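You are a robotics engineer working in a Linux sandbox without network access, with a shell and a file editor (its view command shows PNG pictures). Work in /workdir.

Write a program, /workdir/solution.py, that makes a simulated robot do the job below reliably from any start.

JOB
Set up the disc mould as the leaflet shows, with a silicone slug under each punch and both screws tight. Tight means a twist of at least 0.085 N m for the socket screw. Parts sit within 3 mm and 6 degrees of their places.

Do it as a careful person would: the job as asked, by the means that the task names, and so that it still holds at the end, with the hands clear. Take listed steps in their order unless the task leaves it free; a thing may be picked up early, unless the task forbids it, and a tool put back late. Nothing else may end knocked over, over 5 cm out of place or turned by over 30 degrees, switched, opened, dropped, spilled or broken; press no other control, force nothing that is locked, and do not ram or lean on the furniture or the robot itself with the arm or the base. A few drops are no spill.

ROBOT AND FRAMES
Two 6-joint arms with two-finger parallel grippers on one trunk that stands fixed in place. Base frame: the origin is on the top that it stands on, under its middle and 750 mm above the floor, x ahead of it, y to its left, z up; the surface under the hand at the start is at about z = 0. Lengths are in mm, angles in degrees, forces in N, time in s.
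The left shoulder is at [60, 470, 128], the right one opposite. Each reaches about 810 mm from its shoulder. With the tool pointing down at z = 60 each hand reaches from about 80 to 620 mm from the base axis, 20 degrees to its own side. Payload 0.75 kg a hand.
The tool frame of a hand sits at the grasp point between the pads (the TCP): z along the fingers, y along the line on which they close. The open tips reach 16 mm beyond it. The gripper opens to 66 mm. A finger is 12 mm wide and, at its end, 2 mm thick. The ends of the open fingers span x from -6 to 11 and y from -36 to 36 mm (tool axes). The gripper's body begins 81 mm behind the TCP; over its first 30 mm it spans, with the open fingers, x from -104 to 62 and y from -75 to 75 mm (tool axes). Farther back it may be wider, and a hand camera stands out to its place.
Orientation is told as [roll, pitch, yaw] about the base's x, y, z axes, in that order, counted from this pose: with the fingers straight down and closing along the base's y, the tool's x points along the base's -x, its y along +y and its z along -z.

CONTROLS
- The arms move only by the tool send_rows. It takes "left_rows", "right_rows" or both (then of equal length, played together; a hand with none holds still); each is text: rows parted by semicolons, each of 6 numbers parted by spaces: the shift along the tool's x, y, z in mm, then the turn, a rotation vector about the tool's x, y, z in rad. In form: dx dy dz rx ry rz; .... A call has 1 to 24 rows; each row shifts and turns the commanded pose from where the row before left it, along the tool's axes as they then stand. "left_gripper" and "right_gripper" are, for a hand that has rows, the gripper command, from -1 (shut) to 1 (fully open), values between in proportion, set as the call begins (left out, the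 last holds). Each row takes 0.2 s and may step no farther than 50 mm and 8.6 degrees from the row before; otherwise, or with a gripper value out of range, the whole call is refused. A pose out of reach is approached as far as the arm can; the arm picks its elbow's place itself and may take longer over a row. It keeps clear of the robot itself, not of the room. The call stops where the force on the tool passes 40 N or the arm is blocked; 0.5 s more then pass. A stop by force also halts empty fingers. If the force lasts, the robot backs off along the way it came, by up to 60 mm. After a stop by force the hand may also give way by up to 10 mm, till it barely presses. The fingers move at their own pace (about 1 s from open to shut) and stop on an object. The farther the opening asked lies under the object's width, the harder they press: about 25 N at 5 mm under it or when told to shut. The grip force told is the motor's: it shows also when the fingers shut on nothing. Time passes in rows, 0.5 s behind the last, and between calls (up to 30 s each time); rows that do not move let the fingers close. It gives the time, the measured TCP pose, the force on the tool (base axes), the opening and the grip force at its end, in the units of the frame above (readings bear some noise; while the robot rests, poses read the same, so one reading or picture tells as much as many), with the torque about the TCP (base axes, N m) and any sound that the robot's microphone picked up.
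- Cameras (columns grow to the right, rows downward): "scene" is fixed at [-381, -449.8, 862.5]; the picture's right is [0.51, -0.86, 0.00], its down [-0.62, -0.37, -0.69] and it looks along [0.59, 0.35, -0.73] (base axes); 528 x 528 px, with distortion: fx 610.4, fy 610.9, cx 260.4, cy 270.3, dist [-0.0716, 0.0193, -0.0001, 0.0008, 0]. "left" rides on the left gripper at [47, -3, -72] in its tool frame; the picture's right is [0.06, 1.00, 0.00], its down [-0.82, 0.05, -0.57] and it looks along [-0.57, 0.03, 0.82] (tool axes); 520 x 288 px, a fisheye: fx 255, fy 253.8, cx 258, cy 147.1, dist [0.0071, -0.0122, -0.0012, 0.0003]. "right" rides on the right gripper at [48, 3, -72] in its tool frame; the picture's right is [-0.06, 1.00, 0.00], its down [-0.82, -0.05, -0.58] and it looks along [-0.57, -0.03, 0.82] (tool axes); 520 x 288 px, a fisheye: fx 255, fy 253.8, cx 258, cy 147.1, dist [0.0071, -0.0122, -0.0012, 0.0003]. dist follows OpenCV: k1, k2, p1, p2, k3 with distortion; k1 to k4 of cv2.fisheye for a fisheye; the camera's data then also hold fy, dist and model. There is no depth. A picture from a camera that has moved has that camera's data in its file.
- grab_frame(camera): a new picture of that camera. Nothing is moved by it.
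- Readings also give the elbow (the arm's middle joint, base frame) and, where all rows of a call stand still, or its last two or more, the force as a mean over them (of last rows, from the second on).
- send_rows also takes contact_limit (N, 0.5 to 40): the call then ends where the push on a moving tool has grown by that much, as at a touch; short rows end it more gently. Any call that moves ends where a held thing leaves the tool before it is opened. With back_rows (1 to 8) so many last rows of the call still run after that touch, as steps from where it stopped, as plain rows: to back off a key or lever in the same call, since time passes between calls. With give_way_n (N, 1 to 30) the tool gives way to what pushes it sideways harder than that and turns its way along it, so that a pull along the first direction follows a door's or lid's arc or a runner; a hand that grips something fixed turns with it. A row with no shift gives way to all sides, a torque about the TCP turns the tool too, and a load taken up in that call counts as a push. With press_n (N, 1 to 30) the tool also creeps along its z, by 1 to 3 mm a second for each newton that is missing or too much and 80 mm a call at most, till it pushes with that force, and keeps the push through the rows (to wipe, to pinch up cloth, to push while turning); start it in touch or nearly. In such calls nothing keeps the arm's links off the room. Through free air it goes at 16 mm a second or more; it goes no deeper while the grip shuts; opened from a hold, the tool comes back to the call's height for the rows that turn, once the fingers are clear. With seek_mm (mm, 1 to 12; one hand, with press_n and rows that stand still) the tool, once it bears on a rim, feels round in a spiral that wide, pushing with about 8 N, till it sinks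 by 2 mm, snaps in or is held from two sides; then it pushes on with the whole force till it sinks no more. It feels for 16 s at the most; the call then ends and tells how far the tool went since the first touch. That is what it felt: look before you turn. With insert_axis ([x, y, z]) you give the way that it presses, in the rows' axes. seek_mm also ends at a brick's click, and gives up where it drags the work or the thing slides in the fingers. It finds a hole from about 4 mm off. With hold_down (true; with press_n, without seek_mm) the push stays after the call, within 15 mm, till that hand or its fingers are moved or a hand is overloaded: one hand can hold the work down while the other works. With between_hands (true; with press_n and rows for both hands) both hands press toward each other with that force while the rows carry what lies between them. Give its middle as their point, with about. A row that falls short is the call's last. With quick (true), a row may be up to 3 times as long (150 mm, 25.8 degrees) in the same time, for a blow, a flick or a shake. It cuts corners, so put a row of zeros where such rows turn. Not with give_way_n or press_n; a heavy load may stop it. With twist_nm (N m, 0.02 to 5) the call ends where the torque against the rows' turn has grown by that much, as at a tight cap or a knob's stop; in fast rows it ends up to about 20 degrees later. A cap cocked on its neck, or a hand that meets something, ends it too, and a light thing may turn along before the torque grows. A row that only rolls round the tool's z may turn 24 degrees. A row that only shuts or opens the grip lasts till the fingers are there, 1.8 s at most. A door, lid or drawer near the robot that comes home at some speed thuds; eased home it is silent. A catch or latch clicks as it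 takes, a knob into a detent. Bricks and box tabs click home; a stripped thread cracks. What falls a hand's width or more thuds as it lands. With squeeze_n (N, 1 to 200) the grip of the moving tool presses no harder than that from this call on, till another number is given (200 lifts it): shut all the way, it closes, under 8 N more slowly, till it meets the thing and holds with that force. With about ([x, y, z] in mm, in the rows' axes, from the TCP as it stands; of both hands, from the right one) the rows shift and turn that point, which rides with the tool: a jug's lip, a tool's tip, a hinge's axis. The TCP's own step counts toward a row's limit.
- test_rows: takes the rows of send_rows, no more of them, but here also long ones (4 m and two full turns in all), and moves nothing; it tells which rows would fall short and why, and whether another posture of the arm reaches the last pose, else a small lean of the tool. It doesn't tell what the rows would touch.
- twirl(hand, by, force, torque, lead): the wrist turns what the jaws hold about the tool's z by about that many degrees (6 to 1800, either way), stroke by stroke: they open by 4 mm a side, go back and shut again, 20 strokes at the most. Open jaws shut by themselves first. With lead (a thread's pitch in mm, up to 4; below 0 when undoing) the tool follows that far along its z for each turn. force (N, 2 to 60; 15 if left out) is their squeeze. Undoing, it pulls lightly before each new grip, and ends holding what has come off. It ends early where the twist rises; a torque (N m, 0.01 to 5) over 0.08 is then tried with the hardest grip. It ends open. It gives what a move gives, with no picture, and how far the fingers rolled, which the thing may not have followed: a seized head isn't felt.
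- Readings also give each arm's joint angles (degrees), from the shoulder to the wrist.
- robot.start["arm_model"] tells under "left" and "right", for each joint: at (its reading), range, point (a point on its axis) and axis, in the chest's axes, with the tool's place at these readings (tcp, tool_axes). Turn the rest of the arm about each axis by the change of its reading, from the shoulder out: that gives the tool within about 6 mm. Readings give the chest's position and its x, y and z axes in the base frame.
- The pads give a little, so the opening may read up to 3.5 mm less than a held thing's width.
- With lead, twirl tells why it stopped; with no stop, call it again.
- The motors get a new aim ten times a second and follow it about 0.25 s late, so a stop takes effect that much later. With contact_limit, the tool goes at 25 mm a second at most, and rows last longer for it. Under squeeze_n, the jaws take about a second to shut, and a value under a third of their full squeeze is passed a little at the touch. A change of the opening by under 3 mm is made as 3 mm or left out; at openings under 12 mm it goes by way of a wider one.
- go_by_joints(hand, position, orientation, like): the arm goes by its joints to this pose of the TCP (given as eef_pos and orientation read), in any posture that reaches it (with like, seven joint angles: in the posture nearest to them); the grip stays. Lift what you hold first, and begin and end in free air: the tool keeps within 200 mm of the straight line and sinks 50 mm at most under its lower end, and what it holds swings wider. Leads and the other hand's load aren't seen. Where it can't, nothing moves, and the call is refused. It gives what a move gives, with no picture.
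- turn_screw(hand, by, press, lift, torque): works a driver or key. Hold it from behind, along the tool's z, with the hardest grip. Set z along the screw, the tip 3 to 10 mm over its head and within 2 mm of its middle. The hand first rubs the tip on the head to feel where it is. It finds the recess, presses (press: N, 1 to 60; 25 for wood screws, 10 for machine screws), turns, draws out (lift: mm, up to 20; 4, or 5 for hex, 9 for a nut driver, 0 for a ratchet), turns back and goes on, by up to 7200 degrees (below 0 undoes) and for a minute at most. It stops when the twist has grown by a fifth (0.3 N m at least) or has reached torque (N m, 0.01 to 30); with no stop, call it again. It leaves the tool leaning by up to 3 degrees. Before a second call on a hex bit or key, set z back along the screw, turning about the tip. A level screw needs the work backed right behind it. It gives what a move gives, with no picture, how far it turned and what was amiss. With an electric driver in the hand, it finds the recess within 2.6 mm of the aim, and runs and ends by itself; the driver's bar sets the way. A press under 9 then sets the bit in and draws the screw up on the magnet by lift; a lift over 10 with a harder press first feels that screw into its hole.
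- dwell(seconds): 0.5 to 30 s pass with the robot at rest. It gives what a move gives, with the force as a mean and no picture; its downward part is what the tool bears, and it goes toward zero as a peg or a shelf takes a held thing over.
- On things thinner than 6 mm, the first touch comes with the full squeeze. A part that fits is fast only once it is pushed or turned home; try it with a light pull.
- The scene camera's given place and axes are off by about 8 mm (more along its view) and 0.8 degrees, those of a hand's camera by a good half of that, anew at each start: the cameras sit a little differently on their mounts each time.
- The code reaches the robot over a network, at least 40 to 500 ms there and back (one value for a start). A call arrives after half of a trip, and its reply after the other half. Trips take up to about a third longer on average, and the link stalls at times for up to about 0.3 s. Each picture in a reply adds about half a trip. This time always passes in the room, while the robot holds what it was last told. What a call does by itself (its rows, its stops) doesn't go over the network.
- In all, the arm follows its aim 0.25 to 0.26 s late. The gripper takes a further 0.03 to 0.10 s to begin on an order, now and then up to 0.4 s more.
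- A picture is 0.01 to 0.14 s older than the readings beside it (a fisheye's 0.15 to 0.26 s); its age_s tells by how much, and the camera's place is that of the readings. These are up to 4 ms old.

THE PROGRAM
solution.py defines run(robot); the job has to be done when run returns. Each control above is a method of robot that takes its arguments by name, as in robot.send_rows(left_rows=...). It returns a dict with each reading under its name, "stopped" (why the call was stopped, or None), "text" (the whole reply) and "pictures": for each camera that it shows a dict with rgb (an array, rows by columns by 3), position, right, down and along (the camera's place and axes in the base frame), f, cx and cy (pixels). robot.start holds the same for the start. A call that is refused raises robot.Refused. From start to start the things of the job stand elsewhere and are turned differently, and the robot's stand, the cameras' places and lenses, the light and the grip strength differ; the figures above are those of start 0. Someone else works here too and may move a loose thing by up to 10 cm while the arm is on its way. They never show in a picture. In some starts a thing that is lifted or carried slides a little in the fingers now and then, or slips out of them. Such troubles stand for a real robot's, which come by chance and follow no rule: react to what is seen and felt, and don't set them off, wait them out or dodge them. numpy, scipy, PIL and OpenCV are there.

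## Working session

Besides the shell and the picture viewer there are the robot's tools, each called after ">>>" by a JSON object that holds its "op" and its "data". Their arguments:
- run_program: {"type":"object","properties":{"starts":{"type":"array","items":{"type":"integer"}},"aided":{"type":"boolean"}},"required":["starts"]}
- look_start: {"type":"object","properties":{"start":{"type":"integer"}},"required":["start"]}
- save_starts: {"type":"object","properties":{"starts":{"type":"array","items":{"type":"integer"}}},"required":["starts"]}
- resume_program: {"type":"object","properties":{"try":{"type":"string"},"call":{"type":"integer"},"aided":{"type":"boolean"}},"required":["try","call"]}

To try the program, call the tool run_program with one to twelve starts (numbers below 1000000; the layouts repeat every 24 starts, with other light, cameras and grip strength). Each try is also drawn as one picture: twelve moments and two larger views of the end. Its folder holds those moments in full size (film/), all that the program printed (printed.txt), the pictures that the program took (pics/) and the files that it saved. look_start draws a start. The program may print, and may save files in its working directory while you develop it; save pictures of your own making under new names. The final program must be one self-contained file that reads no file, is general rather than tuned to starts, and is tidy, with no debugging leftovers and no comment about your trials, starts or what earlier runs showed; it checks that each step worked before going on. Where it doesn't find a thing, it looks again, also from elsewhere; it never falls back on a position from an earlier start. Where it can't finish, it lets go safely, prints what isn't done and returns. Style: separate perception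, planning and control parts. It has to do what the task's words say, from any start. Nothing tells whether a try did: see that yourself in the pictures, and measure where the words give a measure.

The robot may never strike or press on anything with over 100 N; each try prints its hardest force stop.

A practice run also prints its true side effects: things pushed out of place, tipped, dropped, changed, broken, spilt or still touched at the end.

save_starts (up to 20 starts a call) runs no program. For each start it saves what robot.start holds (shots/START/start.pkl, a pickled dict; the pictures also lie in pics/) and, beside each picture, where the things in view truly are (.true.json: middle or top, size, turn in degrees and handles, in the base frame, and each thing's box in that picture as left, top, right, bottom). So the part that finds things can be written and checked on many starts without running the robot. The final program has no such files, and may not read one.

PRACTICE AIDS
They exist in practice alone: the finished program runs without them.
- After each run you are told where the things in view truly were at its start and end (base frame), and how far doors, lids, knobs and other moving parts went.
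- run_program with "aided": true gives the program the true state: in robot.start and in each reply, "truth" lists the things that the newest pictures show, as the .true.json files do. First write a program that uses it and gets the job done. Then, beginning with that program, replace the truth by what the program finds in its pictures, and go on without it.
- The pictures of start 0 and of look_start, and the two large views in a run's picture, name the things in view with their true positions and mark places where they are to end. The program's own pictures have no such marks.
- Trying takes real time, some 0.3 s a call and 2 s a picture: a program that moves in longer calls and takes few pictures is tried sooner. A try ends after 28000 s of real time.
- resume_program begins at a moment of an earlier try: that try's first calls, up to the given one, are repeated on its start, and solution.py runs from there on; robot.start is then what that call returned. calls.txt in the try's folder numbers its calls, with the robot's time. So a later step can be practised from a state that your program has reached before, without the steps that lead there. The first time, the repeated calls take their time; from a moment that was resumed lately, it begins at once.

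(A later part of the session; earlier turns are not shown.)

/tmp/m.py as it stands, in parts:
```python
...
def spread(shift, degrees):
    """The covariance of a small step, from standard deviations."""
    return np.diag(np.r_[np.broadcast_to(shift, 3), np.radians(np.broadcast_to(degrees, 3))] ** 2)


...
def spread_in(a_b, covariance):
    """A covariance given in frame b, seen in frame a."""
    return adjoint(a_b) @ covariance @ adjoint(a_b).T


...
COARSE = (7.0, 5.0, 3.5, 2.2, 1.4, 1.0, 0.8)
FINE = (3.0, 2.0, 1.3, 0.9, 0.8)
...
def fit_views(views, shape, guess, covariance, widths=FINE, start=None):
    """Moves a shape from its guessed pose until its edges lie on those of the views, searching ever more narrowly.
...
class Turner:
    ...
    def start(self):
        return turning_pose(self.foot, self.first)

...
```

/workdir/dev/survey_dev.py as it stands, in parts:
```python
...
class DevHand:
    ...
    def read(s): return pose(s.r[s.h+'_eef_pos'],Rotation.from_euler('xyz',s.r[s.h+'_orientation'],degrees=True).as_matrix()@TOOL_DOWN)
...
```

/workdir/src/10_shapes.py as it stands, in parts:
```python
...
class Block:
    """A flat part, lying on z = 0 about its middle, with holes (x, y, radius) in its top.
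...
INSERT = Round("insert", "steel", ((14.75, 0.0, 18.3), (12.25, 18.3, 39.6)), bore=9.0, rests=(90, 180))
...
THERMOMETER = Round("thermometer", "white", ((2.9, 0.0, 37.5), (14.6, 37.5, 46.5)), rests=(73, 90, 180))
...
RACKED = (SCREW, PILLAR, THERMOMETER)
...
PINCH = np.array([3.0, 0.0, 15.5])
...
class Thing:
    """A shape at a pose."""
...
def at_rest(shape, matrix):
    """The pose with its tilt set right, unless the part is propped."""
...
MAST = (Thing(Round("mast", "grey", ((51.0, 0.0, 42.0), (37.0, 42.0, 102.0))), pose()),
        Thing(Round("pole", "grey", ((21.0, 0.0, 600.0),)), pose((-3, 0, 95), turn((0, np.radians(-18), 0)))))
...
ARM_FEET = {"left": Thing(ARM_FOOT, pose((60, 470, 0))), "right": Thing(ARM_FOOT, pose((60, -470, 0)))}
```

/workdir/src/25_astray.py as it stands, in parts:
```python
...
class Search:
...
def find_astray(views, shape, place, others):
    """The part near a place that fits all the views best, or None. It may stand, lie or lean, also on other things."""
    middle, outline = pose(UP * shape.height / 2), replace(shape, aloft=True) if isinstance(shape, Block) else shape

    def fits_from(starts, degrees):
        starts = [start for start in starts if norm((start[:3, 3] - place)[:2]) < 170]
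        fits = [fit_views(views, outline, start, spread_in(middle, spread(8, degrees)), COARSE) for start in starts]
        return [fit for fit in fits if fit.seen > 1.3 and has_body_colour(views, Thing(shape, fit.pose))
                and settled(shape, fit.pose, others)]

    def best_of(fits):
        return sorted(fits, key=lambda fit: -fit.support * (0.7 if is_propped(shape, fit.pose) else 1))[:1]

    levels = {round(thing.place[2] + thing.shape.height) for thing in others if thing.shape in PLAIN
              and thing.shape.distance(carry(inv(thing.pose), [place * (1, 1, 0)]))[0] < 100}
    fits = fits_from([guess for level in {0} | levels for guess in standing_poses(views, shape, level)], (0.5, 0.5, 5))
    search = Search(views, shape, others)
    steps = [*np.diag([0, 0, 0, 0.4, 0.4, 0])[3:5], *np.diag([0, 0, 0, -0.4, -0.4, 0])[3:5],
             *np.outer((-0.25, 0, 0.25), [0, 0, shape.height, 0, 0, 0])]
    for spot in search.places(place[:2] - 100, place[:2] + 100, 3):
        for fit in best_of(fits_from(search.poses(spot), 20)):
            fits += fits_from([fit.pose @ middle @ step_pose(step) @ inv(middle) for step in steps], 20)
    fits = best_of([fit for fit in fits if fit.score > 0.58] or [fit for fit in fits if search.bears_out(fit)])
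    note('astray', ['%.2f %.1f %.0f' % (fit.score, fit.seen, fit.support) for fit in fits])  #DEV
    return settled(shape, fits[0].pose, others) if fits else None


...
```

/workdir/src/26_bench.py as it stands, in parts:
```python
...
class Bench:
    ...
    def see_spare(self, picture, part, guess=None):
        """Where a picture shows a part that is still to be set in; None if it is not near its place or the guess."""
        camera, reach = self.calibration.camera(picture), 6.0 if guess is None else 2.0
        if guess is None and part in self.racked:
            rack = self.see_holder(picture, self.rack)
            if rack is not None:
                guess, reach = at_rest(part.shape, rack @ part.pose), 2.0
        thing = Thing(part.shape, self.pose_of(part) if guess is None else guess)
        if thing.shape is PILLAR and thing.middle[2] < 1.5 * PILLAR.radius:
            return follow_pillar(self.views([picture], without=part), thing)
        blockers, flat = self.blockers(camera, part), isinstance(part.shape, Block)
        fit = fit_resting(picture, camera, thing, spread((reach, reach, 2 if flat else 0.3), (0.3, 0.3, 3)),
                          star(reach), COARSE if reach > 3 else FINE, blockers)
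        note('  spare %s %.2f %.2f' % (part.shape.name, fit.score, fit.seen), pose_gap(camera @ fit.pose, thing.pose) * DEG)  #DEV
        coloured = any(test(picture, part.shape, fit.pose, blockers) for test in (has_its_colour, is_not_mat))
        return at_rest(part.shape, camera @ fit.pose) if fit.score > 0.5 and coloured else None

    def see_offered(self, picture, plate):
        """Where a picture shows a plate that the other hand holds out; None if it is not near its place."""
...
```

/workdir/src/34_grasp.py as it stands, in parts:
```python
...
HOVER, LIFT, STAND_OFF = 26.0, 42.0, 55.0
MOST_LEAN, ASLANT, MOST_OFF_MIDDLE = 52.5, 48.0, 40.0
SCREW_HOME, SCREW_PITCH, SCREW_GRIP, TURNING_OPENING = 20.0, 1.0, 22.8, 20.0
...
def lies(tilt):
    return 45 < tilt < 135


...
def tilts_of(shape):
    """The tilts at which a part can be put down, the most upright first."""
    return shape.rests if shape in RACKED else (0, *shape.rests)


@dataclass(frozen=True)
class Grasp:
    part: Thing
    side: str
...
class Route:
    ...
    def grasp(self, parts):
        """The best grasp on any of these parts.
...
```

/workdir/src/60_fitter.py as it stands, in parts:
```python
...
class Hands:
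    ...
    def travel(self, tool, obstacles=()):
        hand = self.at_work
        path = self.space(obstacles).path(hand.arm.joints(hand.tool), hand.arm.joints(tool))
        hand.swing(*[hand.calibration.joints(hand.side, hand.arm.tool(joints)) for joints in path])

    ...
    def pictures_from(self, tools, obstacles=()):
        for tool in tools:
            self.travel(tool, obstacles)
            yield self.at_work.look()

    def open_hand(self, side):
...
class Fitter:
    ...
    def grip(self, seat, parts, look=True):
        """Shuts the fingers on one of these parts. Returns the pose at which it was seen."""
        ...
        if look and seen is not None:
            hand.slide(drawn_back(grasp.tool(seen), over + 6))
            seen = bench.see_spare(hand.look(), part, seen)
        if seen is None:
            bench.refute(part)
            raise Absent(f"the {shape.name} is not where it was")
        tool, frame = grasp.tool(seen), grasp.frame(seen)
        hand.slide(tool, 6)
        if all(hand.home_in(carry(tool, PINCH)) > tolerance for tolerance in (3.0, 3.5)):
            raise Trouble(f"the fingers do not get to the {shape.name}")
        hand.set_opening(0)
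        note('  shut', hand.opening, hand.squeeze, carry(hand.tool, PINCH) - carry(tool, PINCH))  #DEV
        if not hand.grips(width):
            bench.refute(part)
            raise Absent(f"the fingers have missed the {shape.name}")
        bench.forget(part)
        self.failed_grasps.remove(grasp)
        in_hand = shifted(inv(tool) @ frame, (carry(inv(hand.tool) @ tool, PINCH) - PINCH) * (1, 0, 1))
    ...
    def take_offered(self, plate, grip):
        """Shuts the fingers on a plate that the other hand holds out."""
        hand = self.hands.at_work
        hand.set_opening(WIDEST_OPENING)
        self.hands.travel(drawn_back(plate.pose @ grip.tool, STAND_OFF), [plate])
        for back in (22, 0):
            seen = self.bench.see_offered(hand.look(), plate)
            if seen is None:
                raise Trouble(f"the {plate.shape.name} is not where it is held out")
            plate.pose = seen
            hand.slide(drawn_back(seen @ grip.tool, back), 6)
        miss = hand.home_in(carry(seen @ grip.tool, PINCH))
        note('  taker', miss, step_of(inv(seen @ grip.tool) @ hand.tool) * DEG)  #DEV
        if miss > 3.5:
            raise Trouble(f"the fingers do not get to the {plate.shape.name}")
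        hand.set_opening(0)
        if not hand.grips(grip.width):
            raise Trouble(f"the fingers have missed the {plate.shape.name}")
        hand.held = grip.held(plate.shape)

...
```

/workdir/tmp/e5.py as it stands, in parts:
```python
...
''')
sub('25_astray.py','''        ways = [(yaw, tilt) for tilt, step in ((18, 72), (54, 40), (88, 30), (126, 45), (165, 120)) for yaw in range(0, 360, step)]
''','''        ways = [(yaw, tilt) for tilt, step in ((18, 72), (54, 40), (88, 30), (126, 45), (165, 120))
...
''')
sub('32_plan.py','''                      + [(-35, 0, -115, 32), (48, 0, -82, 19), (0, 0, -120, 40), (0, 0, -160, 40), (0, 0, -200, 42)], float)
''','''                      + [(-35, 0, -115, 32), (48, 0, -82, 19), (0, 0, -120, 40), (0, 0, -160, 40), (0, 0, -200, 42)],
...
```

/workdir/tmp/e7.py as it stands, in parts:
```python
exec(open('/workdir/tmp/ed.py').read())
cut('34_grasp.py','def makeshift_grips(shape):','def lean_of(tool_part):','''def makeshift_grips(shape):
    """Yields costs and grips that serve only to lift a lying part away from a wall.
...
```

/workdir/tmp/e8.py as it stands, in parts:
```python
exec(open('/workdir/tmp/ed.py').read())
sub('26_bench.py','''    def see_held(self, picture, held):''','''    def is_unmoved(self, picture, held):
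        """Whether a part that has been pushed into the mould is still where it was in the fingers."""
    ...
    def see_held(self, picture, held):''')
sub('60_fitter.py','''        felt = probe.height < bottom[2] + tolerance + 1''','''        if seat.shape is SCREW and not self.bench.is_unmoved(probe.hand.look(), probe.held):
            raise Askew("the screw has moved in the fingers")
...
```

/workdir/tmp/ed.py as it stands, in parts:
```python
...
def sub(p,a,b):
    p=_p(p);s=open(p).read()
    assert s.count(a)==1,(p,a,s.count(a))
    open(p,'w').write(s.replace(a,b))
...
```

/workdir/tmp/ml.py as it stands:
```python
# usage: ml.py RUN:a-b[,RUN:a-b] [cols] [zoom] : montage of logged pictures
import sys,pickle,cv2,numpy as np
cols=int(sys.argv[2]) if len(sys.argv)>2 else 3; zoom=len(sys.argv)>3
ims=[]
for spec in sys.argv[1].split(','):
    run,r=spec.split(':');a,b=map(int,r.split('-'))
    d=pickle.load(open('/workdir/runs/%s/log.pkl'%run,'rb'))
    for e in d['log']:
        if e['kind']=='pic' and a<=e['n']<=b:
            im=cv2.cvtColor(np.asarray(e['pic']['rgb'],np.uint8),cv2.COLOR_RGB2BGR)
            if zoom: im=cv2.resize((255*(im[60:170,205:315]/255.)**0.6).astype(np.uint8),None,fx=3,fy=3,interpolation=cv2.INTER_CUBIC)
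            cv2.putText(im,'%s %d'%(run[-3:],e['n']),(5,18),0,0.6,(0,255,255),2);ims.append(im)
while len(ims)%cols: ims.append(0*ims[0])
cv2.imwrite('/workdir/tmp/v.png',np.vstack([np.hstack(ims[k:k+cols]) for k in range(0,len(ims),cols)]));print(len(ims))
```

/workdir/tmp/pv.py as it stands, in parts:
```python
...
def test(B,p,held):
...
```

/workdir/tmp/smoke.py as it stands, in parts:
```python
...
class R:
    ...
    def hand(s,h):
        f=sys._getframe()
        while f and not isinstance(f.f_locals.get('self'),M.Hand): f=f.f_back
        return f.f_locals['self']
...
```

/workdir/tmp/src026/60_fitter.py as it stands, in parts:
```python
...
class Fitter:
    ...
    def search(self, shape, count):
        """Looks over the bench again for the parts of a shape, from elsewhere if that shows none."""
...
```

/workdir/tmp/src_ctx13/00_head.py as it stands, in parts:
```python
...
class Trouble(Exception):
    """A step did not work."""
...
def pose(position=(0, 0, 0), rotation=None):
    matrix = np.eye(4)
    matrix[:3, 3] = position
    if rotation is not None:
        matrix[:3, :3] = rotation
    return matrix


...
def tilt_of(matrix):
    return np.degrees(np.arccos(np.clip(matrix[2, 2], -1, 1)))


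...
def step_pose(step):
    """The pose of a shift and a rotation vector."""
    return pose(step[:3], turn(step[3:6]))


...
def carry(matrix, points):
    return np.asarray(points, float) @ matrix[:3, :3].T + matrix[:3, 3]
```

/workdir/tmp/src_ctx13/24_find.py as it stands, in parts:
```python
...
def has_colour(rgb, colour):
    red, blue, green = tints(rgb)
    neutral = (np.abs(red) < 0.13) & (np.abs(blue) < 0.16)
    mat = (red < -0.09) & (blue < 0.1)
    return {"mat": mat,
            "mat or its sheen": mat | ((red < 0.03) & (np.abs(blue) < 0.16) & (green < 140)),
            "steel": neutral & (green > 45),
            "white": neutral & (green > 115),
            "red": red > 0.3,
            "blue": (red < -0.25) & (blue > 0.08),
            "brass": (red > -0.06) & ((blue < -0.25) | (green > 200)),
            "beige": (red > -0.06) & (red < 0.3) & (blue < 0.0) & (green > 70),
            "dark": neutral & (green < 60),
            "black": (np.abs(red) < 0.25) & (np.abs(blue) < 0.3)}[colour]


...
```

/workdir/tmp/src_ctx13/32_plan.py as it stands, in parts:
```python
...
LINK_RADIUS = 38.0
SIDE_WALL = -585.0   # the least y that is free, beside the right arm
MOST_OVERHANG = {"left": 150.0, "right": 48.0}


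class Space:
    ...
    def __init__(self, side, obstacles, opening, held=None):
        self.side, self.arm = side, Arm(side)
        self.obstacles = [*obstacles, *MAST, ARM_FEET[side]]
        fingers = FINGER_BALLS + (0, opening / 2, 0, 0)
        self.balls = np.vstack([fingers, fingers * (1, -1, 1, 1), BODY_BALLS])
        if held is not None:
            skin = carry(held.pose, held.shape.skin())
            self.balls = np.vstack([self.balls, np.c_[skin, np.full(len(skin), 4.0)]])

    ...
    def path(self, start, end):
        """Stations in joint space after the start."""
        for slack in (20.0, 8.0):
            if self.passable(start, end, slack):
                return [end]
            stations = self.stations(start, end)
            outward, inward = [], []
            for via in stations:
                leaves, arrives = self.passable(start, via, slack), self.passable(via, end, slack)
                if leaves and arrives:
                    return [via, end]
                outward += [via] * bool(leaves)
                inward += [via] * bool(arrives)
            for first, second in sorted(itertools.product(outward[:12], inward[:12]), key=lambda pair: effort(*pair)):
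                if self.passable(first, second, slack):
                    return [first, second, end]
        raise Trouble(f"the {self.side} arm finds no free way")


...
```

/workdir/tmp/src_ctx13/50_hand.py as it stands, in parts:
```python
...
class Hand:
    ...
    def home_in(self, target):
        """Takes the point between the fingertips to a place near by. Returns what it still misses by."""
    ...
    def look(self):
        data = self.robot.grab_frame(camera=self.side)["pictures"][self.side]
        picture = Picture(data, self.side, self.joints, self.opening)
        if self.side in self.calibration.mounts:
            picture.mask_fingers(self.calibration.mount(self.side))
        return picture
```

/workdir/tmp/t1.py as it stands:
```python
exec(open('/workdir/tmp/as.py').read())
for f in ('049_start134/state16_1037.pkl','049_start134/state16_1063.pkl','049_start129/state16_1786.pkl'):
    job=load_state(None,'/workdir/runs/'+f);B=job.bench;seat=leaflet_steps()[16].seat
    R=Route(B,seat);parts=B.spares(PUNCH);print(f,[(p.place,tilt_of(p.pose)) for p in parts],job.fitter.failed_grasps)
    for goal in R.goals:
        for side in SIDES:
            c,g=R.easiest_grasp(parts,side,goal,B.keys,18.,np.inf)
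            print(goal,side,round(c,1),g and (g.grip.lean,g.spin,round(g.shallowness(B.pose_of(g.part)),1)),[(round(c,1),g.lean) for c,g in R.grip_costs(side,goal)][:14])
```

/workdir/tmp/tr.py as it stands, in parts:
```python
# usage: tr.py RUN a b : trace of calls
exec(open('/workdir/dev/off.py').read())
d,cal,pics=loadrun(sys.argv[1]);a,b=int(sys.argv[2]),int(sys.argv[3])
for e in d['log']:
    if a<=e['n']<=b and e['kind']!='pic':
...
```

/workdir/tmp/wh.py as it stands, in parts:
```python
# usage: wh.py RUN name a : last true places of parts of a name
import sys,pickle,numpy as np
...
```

View /workdir/tmp/v.png

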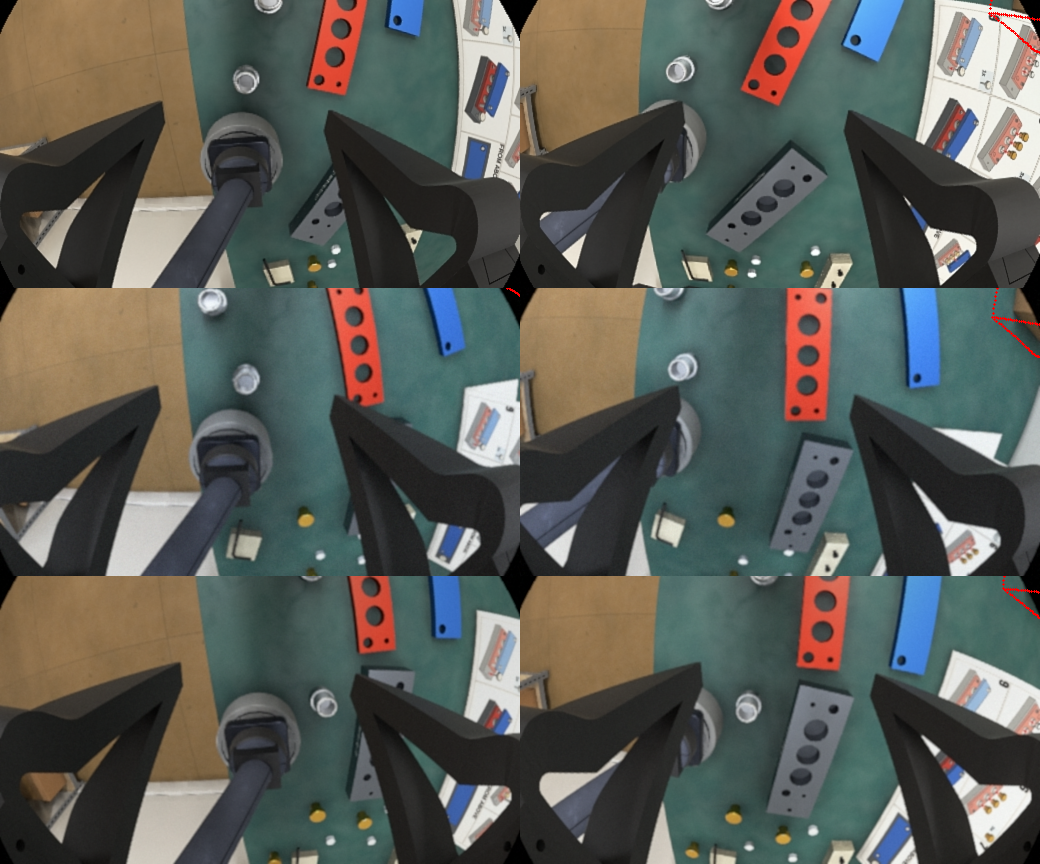

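```bash
cd /workdir; python tmp/ml.py 049_start130:1543-1547,049_start130:1602-1604,049_start130:1626-1628,049_start130:1964-1972,049_start130:1995-1995 3; python tmp/tr.py 049_start130 1600 1620 | cut -c1-200 | head -30; sed -n '1373,1700p' runs/049_start132/notes.txt | grep -E "thermometer|TROUBLE|END" | grep -v "suspects\|==" | cut -c1-150 | head -30; python tmp/wh.py 049_start132 thermo 2600-5000 | tail -8
```

```text
12
1600 send r 24 [ 368.2 -403.6  227.1] [ 8.6 -1.3 90.4  3.5 99.4 36.8] [ 1. -0.  2.] 29.7 
1601 send r 8 [ 399.2 -327.6   50.3] [  8.3  17.  106.6  25.4  70.4  55.6] [ 0. -0.  3.] 29.7 
1603 send r 3 [ 392.7 -318.    33.8] [  9.7  17.4 109.7  27.   65.9  56.3] [ 2. -1.  3.] 29.7 
1605 send r 8 [ 387.3 -303.     6.4] [ 11.7  20.1 112.2  29.8  60.4  54. ] [ 1. -4. 16.] 28.8 
1606 send r 1 [ 387.3 -303.     6.3] [ 11.7  20.1 112.3  29.9  60.4  53.9] [ 5. -5. 18.] 28.8 
1607 send r 1 [ 387.5 -302.9    6.3] [ 11.6  20.2 112.3  30.   60.4  53.8] [ 4. -6. 18.] 29.1 
1608 send r 1 [ 387.2 -303.1    6.3] [ 11.6  20.3 112.1  30.   60.8  53.9] [-4. -8. 21.] 29.4 
1609 send r 1 [ 387.3 -303.     6.2] [ 11.6  20.4 112.1  30.1  60.7  53.9] [-3. -8. 24.] 29.4 
1610 send r 1 [ 387.5 -303.     6.2] [ 11.5  20.4 112.1  30.2  60.8  53.9] [ -6. -11.  28.] 29.4 
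1611 send r 1 [ 387.4 -303.     6.2] [ 11.4  20.5 112.   30.3  61.   53.6] [ -5. -12.  31.] 29.4 
1612 go_b r 1 [ 387.2 -303.1    6.6] [ 11.4  20.5 111.9  30.2  61.2  53.7] [-4. -2.  1.] 29.7 
1613 send r 1 [ 387.3 -303.1    6.6] [ 11.4  20.6 111.9  30.2  61.2  53.7] [-7. -5. 10.] 29.4 
1614 send r 1 [ 387.4 -303.1    6.5] [ 11.4  20.6 111.8  30.1  61.3  53.7] [-2. -4. 12.] 29.1 
1615 send r 1 [ 387.6 -303.     6.5] [ 11.2  21.  111.4  30.4  61.9  53.5] [-8. -8. 18.] 29.1 
1616 send r 1 [ 387.5 -303.1    6.6] [ 11.1  21.1 111.4  30.6  62.1  53.3] [-3. -8. 20.] 29.1 
1617 send r 1 [ 387.6 -303.1    6.5] [ 11.1  21.1 111.3  30.6  62.2  53.3] [-6. -9. 25.] 29.1 
1618 send r 1 [ 387.6 -303.     6.6] [ 11.1  21.3 111.2  30.5  62.4  53.4] [ -7. -11.  27.] 28.8 
1619 go_b r 1 [ 387.3 -303.3    7. ] [ 11.   21.2 111.1  30.5  62.6  53.2] [-5. -1.  2.] 29.4 
1620 send r 1 [ 387.4 -303.3    7. ] [ 11.1  21.2 111.1  30.4  62.6  53.3] [-5. -1.  2.] 29.4 
2588 TROUBLE Trouble the press plate is not home 
2677  take thermometer right 16 90 29.2 47.2 look [ 264.85 -252.22    4.  ] 0
2681   spare thermometer 0.68 0.79 [-0.03 -0.23  0.04 -0.11 -0.04 -0.  ]
2683   spare thermometer 0.72 0.77 [ 0.07 -0.05  0.2   0.14 -0.07 -0.  ]
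2696 FORCED DROP seat thermometer [ 125.69 -125.71   53.98]
2699 TROUBLE Trouble DROP seat 
2714 TROUBLE Trouble the thermometer is not home 
2732   spare thermometer 0.31 0.75 [-1.77  1.28 -0.08 -0.03 -0.04 -0.  ]
2732 near thermometer [ 122. -123.  125.] 4 (array([ 110.13, -120.58,   37.9 ]), 73)
2732  take thermometer right -90 168 5.8 23.8 look [ 130.31 -129.92   31.1 ] 73
2736   spare thermometer 0.56 0.80 [ 0.79 -0.2  -0.13  0.15  0.31  0.16]
2738   spare thermometer 0.61 0.84 [-0.13 -0.96  0.09 -0.03 -0.06 -1.48]
2744 TROUBLE Askew the thermometer lies askew in the hand 
2757  take thermometer right 32 12 29.2 47.2 look [  61.79 -157.96    3.  ] 73
2762   spare thermometer 0.41 1.00 [-2.06 -3.48 -0.04  0.03 -0.07  9.29]
2762 TROUBLE Absent the thermometer is not where it was 
2780 near thermometer [  40. -158.   10.] 4 (array([  37.72, -163.19,    9.8 ]), 73)
2780  take thermometer right -32 180 29.2 47.2 look [  58.77 -156.02    3.  ] 73
2784   spare thermometer 0.76 1.00 [ 1.81  2.85 -0.04  0.01  0.    4.07]
2786   spare thermometer 0.81 1.00 [-0.39  1.09  0.05 -0.02  0.05  0.85]
2933 TROUBLE Trouble the thermometer is not home 
2962   spare thermometer 0.30 1.00 [-5.89  4.7   0.    0.02 -0.01 -0.  ]
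2962   spare thermometer 0.15 0.86 [ 1.28  1.2   0.02 -0.    0.01  0.  ]
2962   spare thermometer 0.33 0.48 [-8.49 11.6  -0.03 -0.02  0.01  0.  ]
2962   spare thermometer 0.23 0.69 [-3.68 -1.24 -0.04  0.03 -0.01  0.  ]
2962   spare thermometer 0.24 1.00 [ 0.55 -5.28  0.01  0.06  0.01  0.  ]
2962   spare thermometer 0.40 1.00 [-2.02  0.28  0.02 -0.01 -0.03 -0.  ]
2962 cands thermometer []
2975   spare thermometer 0.26 0.72 [ 2.72  0.02  0.03 -0.    0.05  0.  ]
2975   spare thermometer 0.53 0.76 [ 1.24  0.53  0.07  0.02 -0.04 -0.  ]
((40, -164, 52), 70) 1 [2796] 2796
((116, -116, 80), 10) 1 [2800] 2800
((116, -120, 60), 10) 1 [2802] 2802
((116, -120, 64), 0) 6 [2817, 2830, 2842, 2857, 2875, 2889] 2889
((120, -208, 24), 180) 18 [2924, 2927, 2930, 2933, 2941, 2944, 2947, 2950] 2981
((120, -208, 64), 180) 1 [2987] 2987
((40, -160, 16), 90) 57 [3007, 3009, 3017, 3020, 3023, 3027, 3031, 3039] 3204
B [136. -34.] -104.0
```

View /workdir/tmp/v.png

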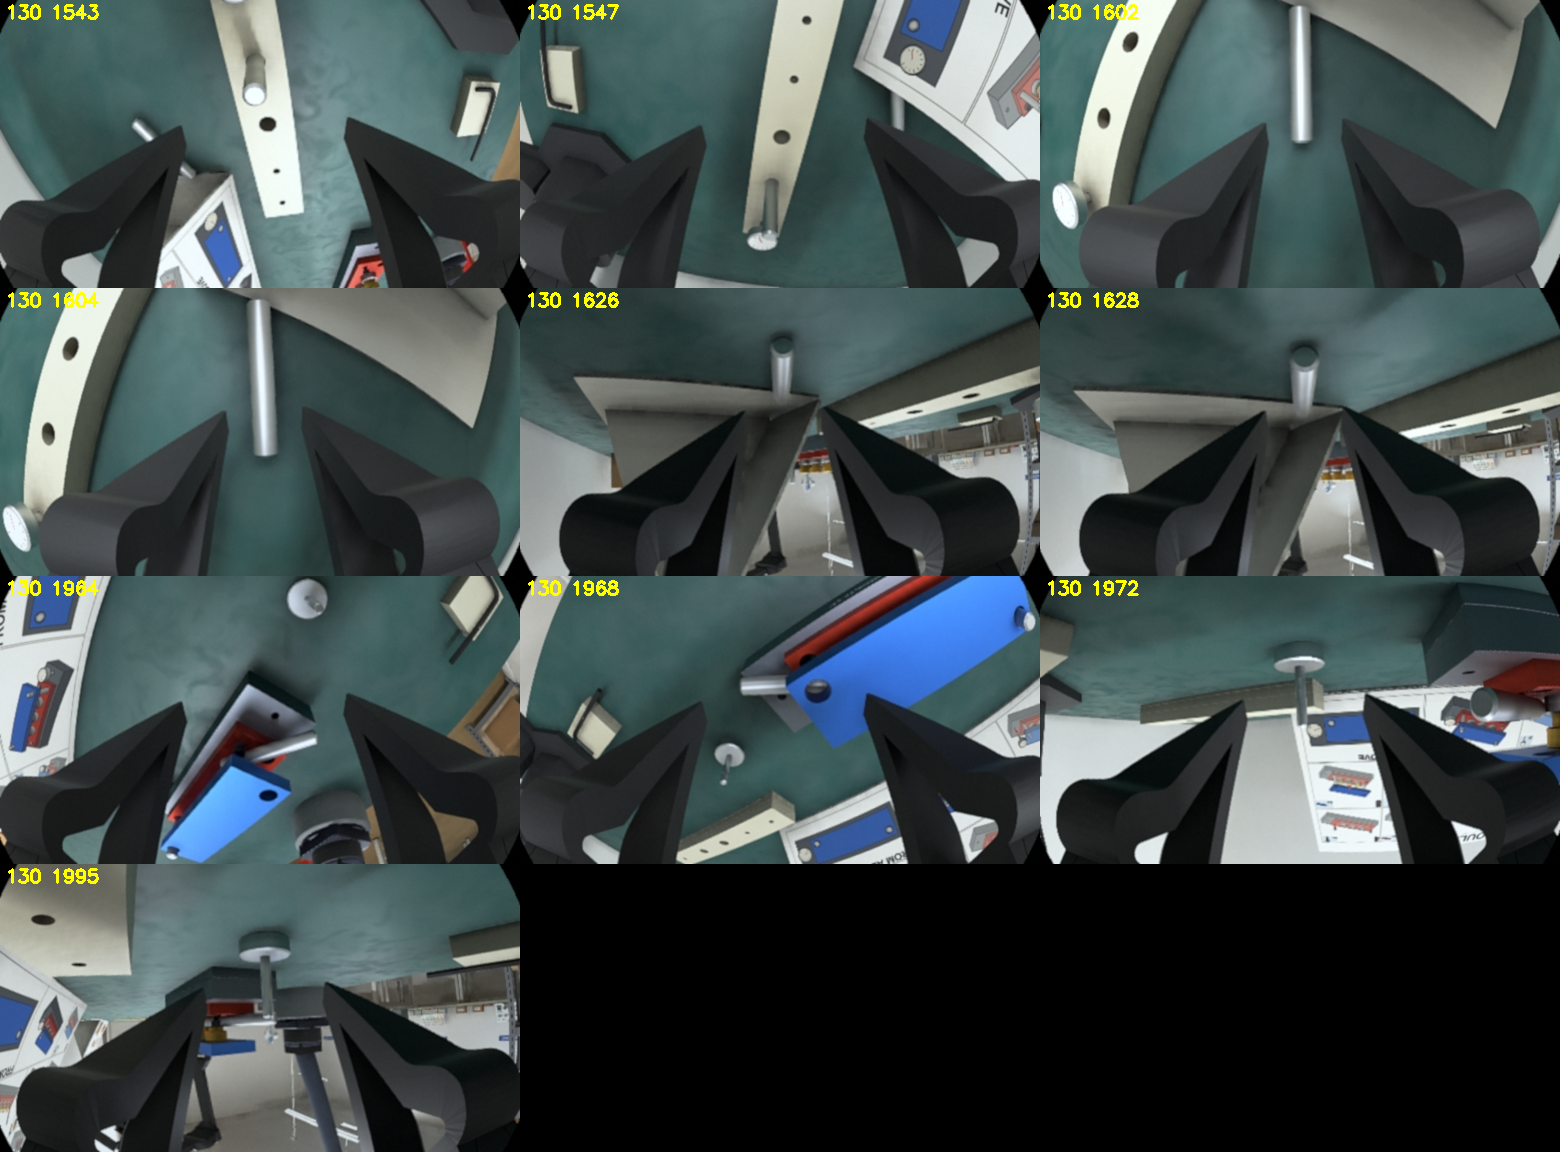

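```bash
cd /workdir; cat src/50_hand.py | sed -n 20,190p; sed -n 72,112p src/24_find.py; sed -n 20,56p src/00_head.py
```

```text
    ROWS_PER_CALL = 24

    def __init__(self, robot, side, calibration):
        self.robot, self.side, self.calibration = robot, side, calibration
        self.arm = calibration.arms[side]
        self.reply = robot.start
        self.command = read_pose(self.reply, side)
        self.heading = np.zeros(6)
        self.held = None

    @property
    def joints(self):
        return self.arm.joints(read_pose(self.reply, self.side))

    @property
    def tool(self):
        return self.calibration.tool(self.side, self.joints)

    @property
    def opening(self):
        return self.reply[f"{self.side}_finger_gap"]

    @property
    def squeeze(self):
        return self.reply[f"{self.side}_gripper_force"]

    @property
    def force(self):
        return np.array(self.reply[f"{self.side}_ft_force"])

    @property
    def fell_short(self):
        """Whether the robot has cut the last rows short, to spare its own body or a joint."""
        return "out of reach" in self.reply["text"]

    def grips(self, width):
        """Whether the shut fingers are on a thing of this width."""
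        return -3.8 < self.opening - width < 1.8

    def call(self, control, **arguments):
        """Calls a control of the robot. Returns why it was stopped, if it was."""
        try:
            self.reply = control(**arguments)
        except self.robot.Refused as refusal:
            raise Trouble(f"the {self.side} arm refused a move: {refusal}") from None
        if self.reply["stopped"]:
            self.command = read_pose(self.reply, self.side)
        return self.reply["stopped"]

    def send(self, rows, **options):
        """Sends rows. Returns why they were stopped, if they were."""
        for first in range(0, len(rows), self.ROWS_PER_CALL):
            part = rows[first:first + self.ROWS_PER_CALL]
            text = "; ".join(" ".join(f"{value:.5f}" for value in row) for row in part)
            stopped = self.call(self.robot.send_rows, **{f"{self.side}_rows": text}, **options)
            if stopped:
                return stopped
            if self.fell_short:
                self.command = self.command_for(self.joints)
                break
            for row in part:
                self.command = self.command @ step_pose(row)
        return None

    def insist(self, stopped):
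        if stopped:
            raise Trouble(f"the {self.side} arm was {stopped}")

    def set_opening(self, opening):
        self.send(np.zeros((1, 6)), **{f"{self.side}_gripper": float(np.clip(2 * opening / WIDEST_OPENING - 1, -1, 1))})

    def command_for(self, joints):
        _, points, _ = self.arm.chain(joints)
        reach = norm((points[4] - points[1])[:2]) / 450
        return self.arm.tool(joints + np.array([0, -0.9 * reach, -0.47, 0, -0.15, 0]) + self.FRICTION * self.heading)

    def rows_along(self, path):
        """Rows that take the joint readings along a path."""
        before, commands = self.joints, [self.command]
        for joints in path:
            moves = np.abs(joints - before) > 0.04
            self.heading = np.where(moves, np.sign(joints - before), self.heading)
            before, start = np.where(moves, joints, before), commands[-1]
            step = step_of(inv(start) @ self.command_for(joints))
            count = int(max(norm(step[:3]) / 48, norm(step[3:]) / 0.147)) + 1
            commands += [start @ step_pose(step * (k + 1) / count) for k in range(count)]
        return rows_between(commands)

    def follow(self, path):
        """Follows a path of joint readings, and comes to rest."""
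        self.insist(self.send([*self.rows_along(path), np.zeros(6)]))

    def relax(self):
        """Commands the arm to stay where it is, so that it presses on nothing."""
        self.heading[:] = 0
        self.insist(self.send(self.rows_along([self.joints])))

    def regain_step(self):
        """Relaxes the arm by a command that is not a step from the last one, since a sum of rows drifts."""
        self.heading[:] = 0
        command = self.command_for(self.joints)
        angles = Rotation.from_matrix(command[:3, :3] @ TOOL_DOWN).as_euler("xyz", degrees=True)
        try:
            self.insist(self.call(self.robot.go_by_joints, hand=self.side, position=command[:3, 3].tolist(),
                                  orientation=angles.tolist(), like=self.reply[f"{self.side}_joint angles"]))
            self.command = command
        except Trouble:
            self.relax()

    def swing(self, *stations):
        """Goes through these joint readings in free air."""
        self.regain_step()
        stations = (self.joints,) + stations
        self.follow([joints for a, b in zip(stations, stations[1:]) for joints in self.arm.between(a, b)])

    def slide(self, target, pace=12.0):
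        """Goes straight to a true pose, by so many mm a row."""
        start = self.tool
        step = step_of(inv(start) @ target)
        count = int(max(norm(step[:3]), 200 * norm(step[3:])) / pace) + 1
        tools = [start @ step_pose(step * (k + 1) / count) for k in range(count)]
        self.follow([self.calibration.joints(self.side, tool) for tool in tools])

    def rise(self, height):
        """Goes straight up; or back along the fingers, where the robot will not have that."""
        self.slide(shifted(self.tool, UP * height), 8)
        if self.fell_short:
            self.slide(drawn_back(self.tool, height), 8)

    def turn_joints(self, turns, **options):
        """Turns the joints' commands by these degrees, one row each. The other joints keep theirs, and stay stuck.

        Returns why it was stopped, if it was.
        """
        aim, commands = self.arm.joints(self.command), [self.command]
        for change in turns:
            heading = np.where(np.abs(change) > 1e-6, np.sign(change), self.heading)
            aim = aim + change + 0.8 * self.FRICTION * (heading - self.heading)
            self.heading = heading
            commands.append(self.arm.tool(aim))
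        return self.send(rows_between(commands), **options)

    def nudge(self, *turns):
        self.insist(self.turn_joints(turns))

    def slopes(self, point):
        """Shift of a point of the tool, and turn of the tool, per degree of each joint."""
        tool = self.tool
        return self.arm.jacobian(self.arm.joints(tool), carry(tool, point))

    def home_in(self, target):
        """Takes the point between the fingertips to a place near by. Returns what it still misses by."""
        for attempt in range(6):
            miss, slopes = target - carry(self.tool, PINCH), self.slopes(PINCH)
            turns = steering(slopes, miss)
            turns *= norm(slopes[:3] * turns, axis=0) > 0.7 + 0.1 * attempt
            if not turns.any():
                break
            self.nudge(np.clip(0.7 * turns, -0.8, 0.8))
        else:
            self.regain_step()
        if self.heading.any():
            self.relax()
        return norm(target - carry(self.tool, PINCH))

    def look(self):
        data = self.robot.grab_frame(camera=self.side)["pictures"][self.side]
        picture = Picture(data, self.side, self.joints, self.opening)
        if self.side in self.calibration.mounts:
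            picture.mask_fingers(self.calibration.mount(self.side))
        return picture
        return [flat_pose(*self.points[cell][:2], best_yaw[cell], self.points[cell][2] - shape.height)
                for cell in self.peaks(best, 0.22, count)]


def colour_share(picture, points, colour, blockers=()):
    """The share of these points, given in the camera's frame, that show a colour; None if too few are in sight."""
    pixels = picture.project(points)
    seen = picture.shows(pixels) & ~hidden_by(blockers, points, np.zeros(3))
    return has_colour(picture.sample(pixels[seen][None]), colour).mean() if seen.sum() > 5 else None


def has_its_colour(picture, shape, camera_part, blockers):
    return (colour_share(picture, carry(camera_part, shape.face()), shape.colour, blockers) or 0) > 0.5


def axis_of(shape):
    return line(UP, UP * (shape.height - 1), 16)[0]


def is_not_mat(picture, shape, camera_part, blockers):
    """The test for a part that is seen from the side, where it has lights and shades."""
    mat = colour_share(picture, carry(camera_part, axis_of(shape)), "mat", blockers)
    return mat is not None and mat < 0.5


def looks_like(picture, shape, camera_part, blockers):
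    """Whether a thing's top has its colour, with the mat around it."""
    around = colour_share(picture, carry(camera_part, shape.surround(9)), "mat or its sheen",
                          [*blockers, Thing(shape, camera_part)])
    return has_its_colour(picture, shape, camera_part, blockers) and (around is None or around > 0.5)


def find_loose(picture, camera, shape, others, rough=False):
    """Fits of all things of one shape that stand on the mat, the best first. Rough is for an uncalibrated arm."""
    flat = isinstance(shape, Block)
    cell = 2.5 if flat else float(np.clip((camera[2, 3] - shape.height) / 220, 0.7, 1.3))
    blockers, found = [other.seen_from(camera) for other in others], []
    for guess in Overhead(picture, camera, shape.height, cell).matches(shape, 5 if flat else 14):
        taken = others + [Thing(shape, camera @ fit.pose) for fit in found]
        if any(thing.shape.distance(carry(inv(thing.pose), guess[None, :3, 3] + 5 * UP))[0] < 7 for thing in taken):
            continue
from scipy.spatial.transform import Rotation

UP = np.array([0.0, 0.0, 1.0])
TOOL_DOWN = np.diag([-1.0, 1.0, -1.0])


class Trouble(Exception):
    """A step did not work."""


class Absent(Trouble):
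    """A part is not where it was thought to be."""


class Askew(Trouble):
    """A part cannot be set in as it is held."""


class NoSlug(Askew):
    """A punch has sunk too deep."""


class Overturned(Askew):
    """A plate is held upside down."""


class Cornered(Trouble):
    """No grasp gets at a part."""


class MouldMoved(Trouble):
    """The mould is not where it was seen before."""


# A computation that a poor picture upsets is dealt with like any other trouble.
TROUBLES = (Trouble, ValueError, cv2.error)
```

```bash
cd /workdir; cp -r src tmp/src_ctx14; cat > tmp/p1.py <<'E'
exec(open('/workdir/tmp/ed.py').read())
sub('34_grasp.py','''    """The tilts at which a part can be put down, the most upright first."""
    return shape.rests if shape in RACKED else (0, *shape.rests)
''','''    """The tilts at which a part can be put down, the most upright first.

    A part that stands on its head may be too far from lying for one grasp. It is then left to keel over.
    """
    tilts = sorted([*shape.rests, *[KEELING] * (180 in shape.rests)])
    return tuple(tilts) if shape in RACKED else (0, *tilts)
''')
sub('34_grasp.py','MOST_LEAN, ASLANT, MOST_OFF_MIDDLE = 52.5, 48.0, 40.0','MOST_LEAN, ASLANT, KEELING, MOST_OFF_MIDDLE = 52.5, 48.0, 102.0, 40.0')
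sub('00_head.py','''class MouldMoved(Trouble):''','''class NoWay(Trouble):
    """An arm finds no free path."""


class MouldMoved(Trouble):''')
sub('32_plan.py','raise Trouble(f"the {self.side} arm finds no free way")','raise NoWay(f"the {self.side} arm finds no free way")')
sub('60_fitter.py','''        for tool in tools:
            self.travel(tool, obstacles)
            yield self.at_work.look()
''','''        """Yields pictures from those of these poses to which there is a way."""
        for tool in tools:
            try:
                self.travel(tool, obstacles)
            except NoWay:
                continue
            yield self.at_work.look()
''')
sub('25_astray.py','''    def fits_from(starts, degrees):
        starts = [start for start in starts if norm((start[:3, 3] - place)[:2]) < 170]
        fits = [fit_views(views, outline, start, spread_in(middle, spread(8, degrees)), COARSE) for start in starts]
''','''    def fits_from(starts, degrees, reach=8, widths=COARSE):
        starts = [start for start in starts if norm((start[:3, 3] - place)[:2]) < 170]
        fits = [fit_views(views, outline, start, spread_in(middle, spread(reach, degrees)), widths) for start in starts]
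''')
sub('25_astray.py','''place[:2] + 100, 3):
        for fit in best_of(fits_from(search.poses(spot), 20)):
            fits += fits_from([fit.pose @ middle @ step_pose(step) @ inv(middle) for step in steps], 20)
''','''place[:2] + 100, 5):
        poses = search.poses(spot)
        for fit in best_of(fits_from(poses, 20) + fits_from(poses, 10, 2, FINE)):
            fits += [fit, *fits_from([fit.pose @ middle @ step_pose(step) @ inv(middle) for step in steps], 20)]
''')
sub('24_find.py','"dark": neutral & (green < 60),','"dark": (red > -0.13) & (red < 0.3) & (np.abs(blue) < 0.16) & (green < 60),')
sub('32_plan.py','''SIDE_WALL = -585.0   # the least y that is free, beside the right arm
''','''SIDE_WALL = -585.0   # the least y that is free, beside the right arm
UNSURVEYED = Thing(Block("far left of the bench", "mat", 300.0, 320.0, 105.0), pose((590, 440, 0)))
''')
sub('32_plan.py','[*obstacles, *MAST, ARM_FEET[side]]','[*obstacles, *MAST, ARM_FEET[side], UNSURVEYED]')
sub('50_hand.py','''        return norm(target - carry(self.tool, PINCH))
''','''        return target - carry(self.tool, PINCH)
''')
sub('60_fitter.py','''        if all(hand.home_in(carry(tool, PINCH)) > tolerance for tolerance in (3.0, 3.5)):
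''','''        weights = (1, 1, 0.45 if lies(tilt_of(seen)) else 1)   # around a lying part the bench may stop the tips early
        if all(norm(hand.home_in(carry(tool, PINCH)) * weights) > tolerance for tolerance in (3.0, 3.5)):
''')
sub('60_fitter.py','miss = hand.home_in(carry(seen @ grip.tool, PINCH))','miss = norm(hand.home_in(carry(seen @ grip.tool, PINCH)))')
sub('26_bench.py','''        coloured = any(test(picture, part.shape, fit.pose, blockers) for test in (has_its_colour, is_not_mat))
        return at_rest(part.shape, camera @ fit.pose) if fit.score > 0.5 and coloured else None
''','''        coloured = any(test(picture, part.shape, fit.pose, blockers) for test in (has_its_colour, is_not_mat))
        mirrors_mat = part.shape in (INSERT, THERMOMETER) and thing.fallen
        return at_rest(part.shape, camera @ fit.pose) if fit.score > 0.5 and (coloured or mirrors_mat) else None
''')
E
python tmp/p1.py; grep -n "home_in" src/*.py; grep -n "def fallen" -A3 src/10_shapes.py; grep -n "pictures_from\|look_over(" src/*.py; ./build.sh dev/e20.py; python tmp/t1.py | grep -v "Grasp(\|^   " | cut -c1-100 | grep -v "^seat\|^0 "
```

```text
src/50_hand.py:170:    def home_in(self, target):
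src/52_insert.py:56:            if self.hand.home_in(carry(self.hand.tool, PINCH) + (place - self.pose[:3, 3]) * (1, 1, 0)) < 1.2:
src/52_insert.py:147:        if hand.home_in(carry(self.start, PINCH)) > 1.8:
src/52_insert.py:148:            hand.home_in(carry(self.start, PINCH))
src/60_fitter.py:264:        if all(norm(hand.home_in(carry(tool, PINCH)) * weights) > tolerance for tolerance in (3.0, 3.5)):
src/60_fitter.py:435:        miss = norm(hand.home_in(carry(seen @ grip.tool, PINCH)))
272:    def fallen(self):
273-        return tilt_of(self.pose) > 45
274-
275-    def seen_from(self, frame):
src/60_fitter.py:56:    def pictures_from(self, tools, obstacles=()):
src/60_fitter.py:73:    def look_over(self, side, shift=0.0):
src/60_fitter.py:76:        return list(self.pictures_from(self.free([arm.tool(joints + WAIST * shift) for joints in SURVEY[side]], 22)))
src/60_fitter.py:82:        return list(self.pictures_from([tool for tool in free if tool is not None][:4]))
src/60_fitter.py:104:            pictures[side] = hands.look_over(side)
src/60_fitter.py:112:                pictures[side] += hands.look_over(side, shift)
src/60_fitter.py:159:            pictures = self.hands.look_over(side, shift)
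src/60_fitter.py:173:        looks = (self.hands.look_over(side, shift) for shift in (0, 9) for side in sides)
src/60_fitter.py:182:            yield from hands.pictures_from(tools, [obstacle])
3275 solution.py
76 left inf None [(np.float64(2.0), 72), (np.float64(2.0), -80), (np.float64(2.0), 80), (np.float64(
76 right inf None [(np.float64(2.1), 72), (np.float64(2.1), -80), (np.float64(2.1), 80), (np.float64
102.0 left inf None [(np.float64(1.8), -104), (np.float64(1.9), 104), (np.float64(2.2), 96), (np.flo
102.0 right 27.2 (144, 135, np.float64(3.1)) [(np.float64(1.9), -104), (np.float64(1.9), 104), (np.f
180 left 7.7 (176, 135, np.float64(1.1)) [(np.float64(2.9), 176), (np.float64(3.0), -176), (np.float
180 right 7.8 (176, 345, np.float64(1.1)) [(np.float64(3.0), 176), (np.float64(3.0), -176), (np.floa
76 left inf None [(np.float64(2.0), 72), (np.float64(2.0), -80), (np.float64(2.0), 80), (np.float64(
76 right inf None [(np.float64(2.1), 72), (np.float64(2.1), -80), (np.float64(2.1), 80), (np.float64
102.0 left 20.3 (144, 345, np.float64(3.1)) [(np.float64(1.8), -104), (np.float64(1.9), 104), (np.fl
102.0 right 19.0 (144, 345, np.float64(3.1)) [(np.float64(1.9), -104), (np.float64(1.9), 104), (np.f
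180 left 8.3 (176, 0, np.float64(1.1)) [(np.float64(2.9), 176), (np.float64(3.0), -176), (np.float64
180 right 6.9 (176, 270, np.float64(1.1)) [(np.float64(3.0), 176), (np.float64(3.1), -176), (np.floa
049_start129/state16_1786.pkl [(array([ 240.46, -139.18,   26.7 ]), np.float64(180.0))] []
76 left inf None [(np.float64(2.0), 72), (np.float64(2.0), -80), (np.float64(2.0), 80), (np.float64(
76 right inf None [(np.float64(2.0), 72), (np.float64(2.0), -80), (np.float64(2.1), 80), (np.float64
102.0 left 19.1 (-136, 135, np.float64(6.4)) [(np.float64(1.9), -104), (np.float64(1.9), 104), (np.f
102.0 right 16.7 (-136, 150, np.float64(6.4)) [(np.float64(1.9), -104), (np.float64(1.9), 104), (np.
180 left 12.4 (160, 270, np.float64(2.7)) [(np.float64(2.9), 176), (np.float64(3.0), -176), (np.floa
180 right 6.8 (176, 300, np.float64(1.1)) [(np.float64(2.9), 176), (np.float64(3.0), -176), (np.floa
```

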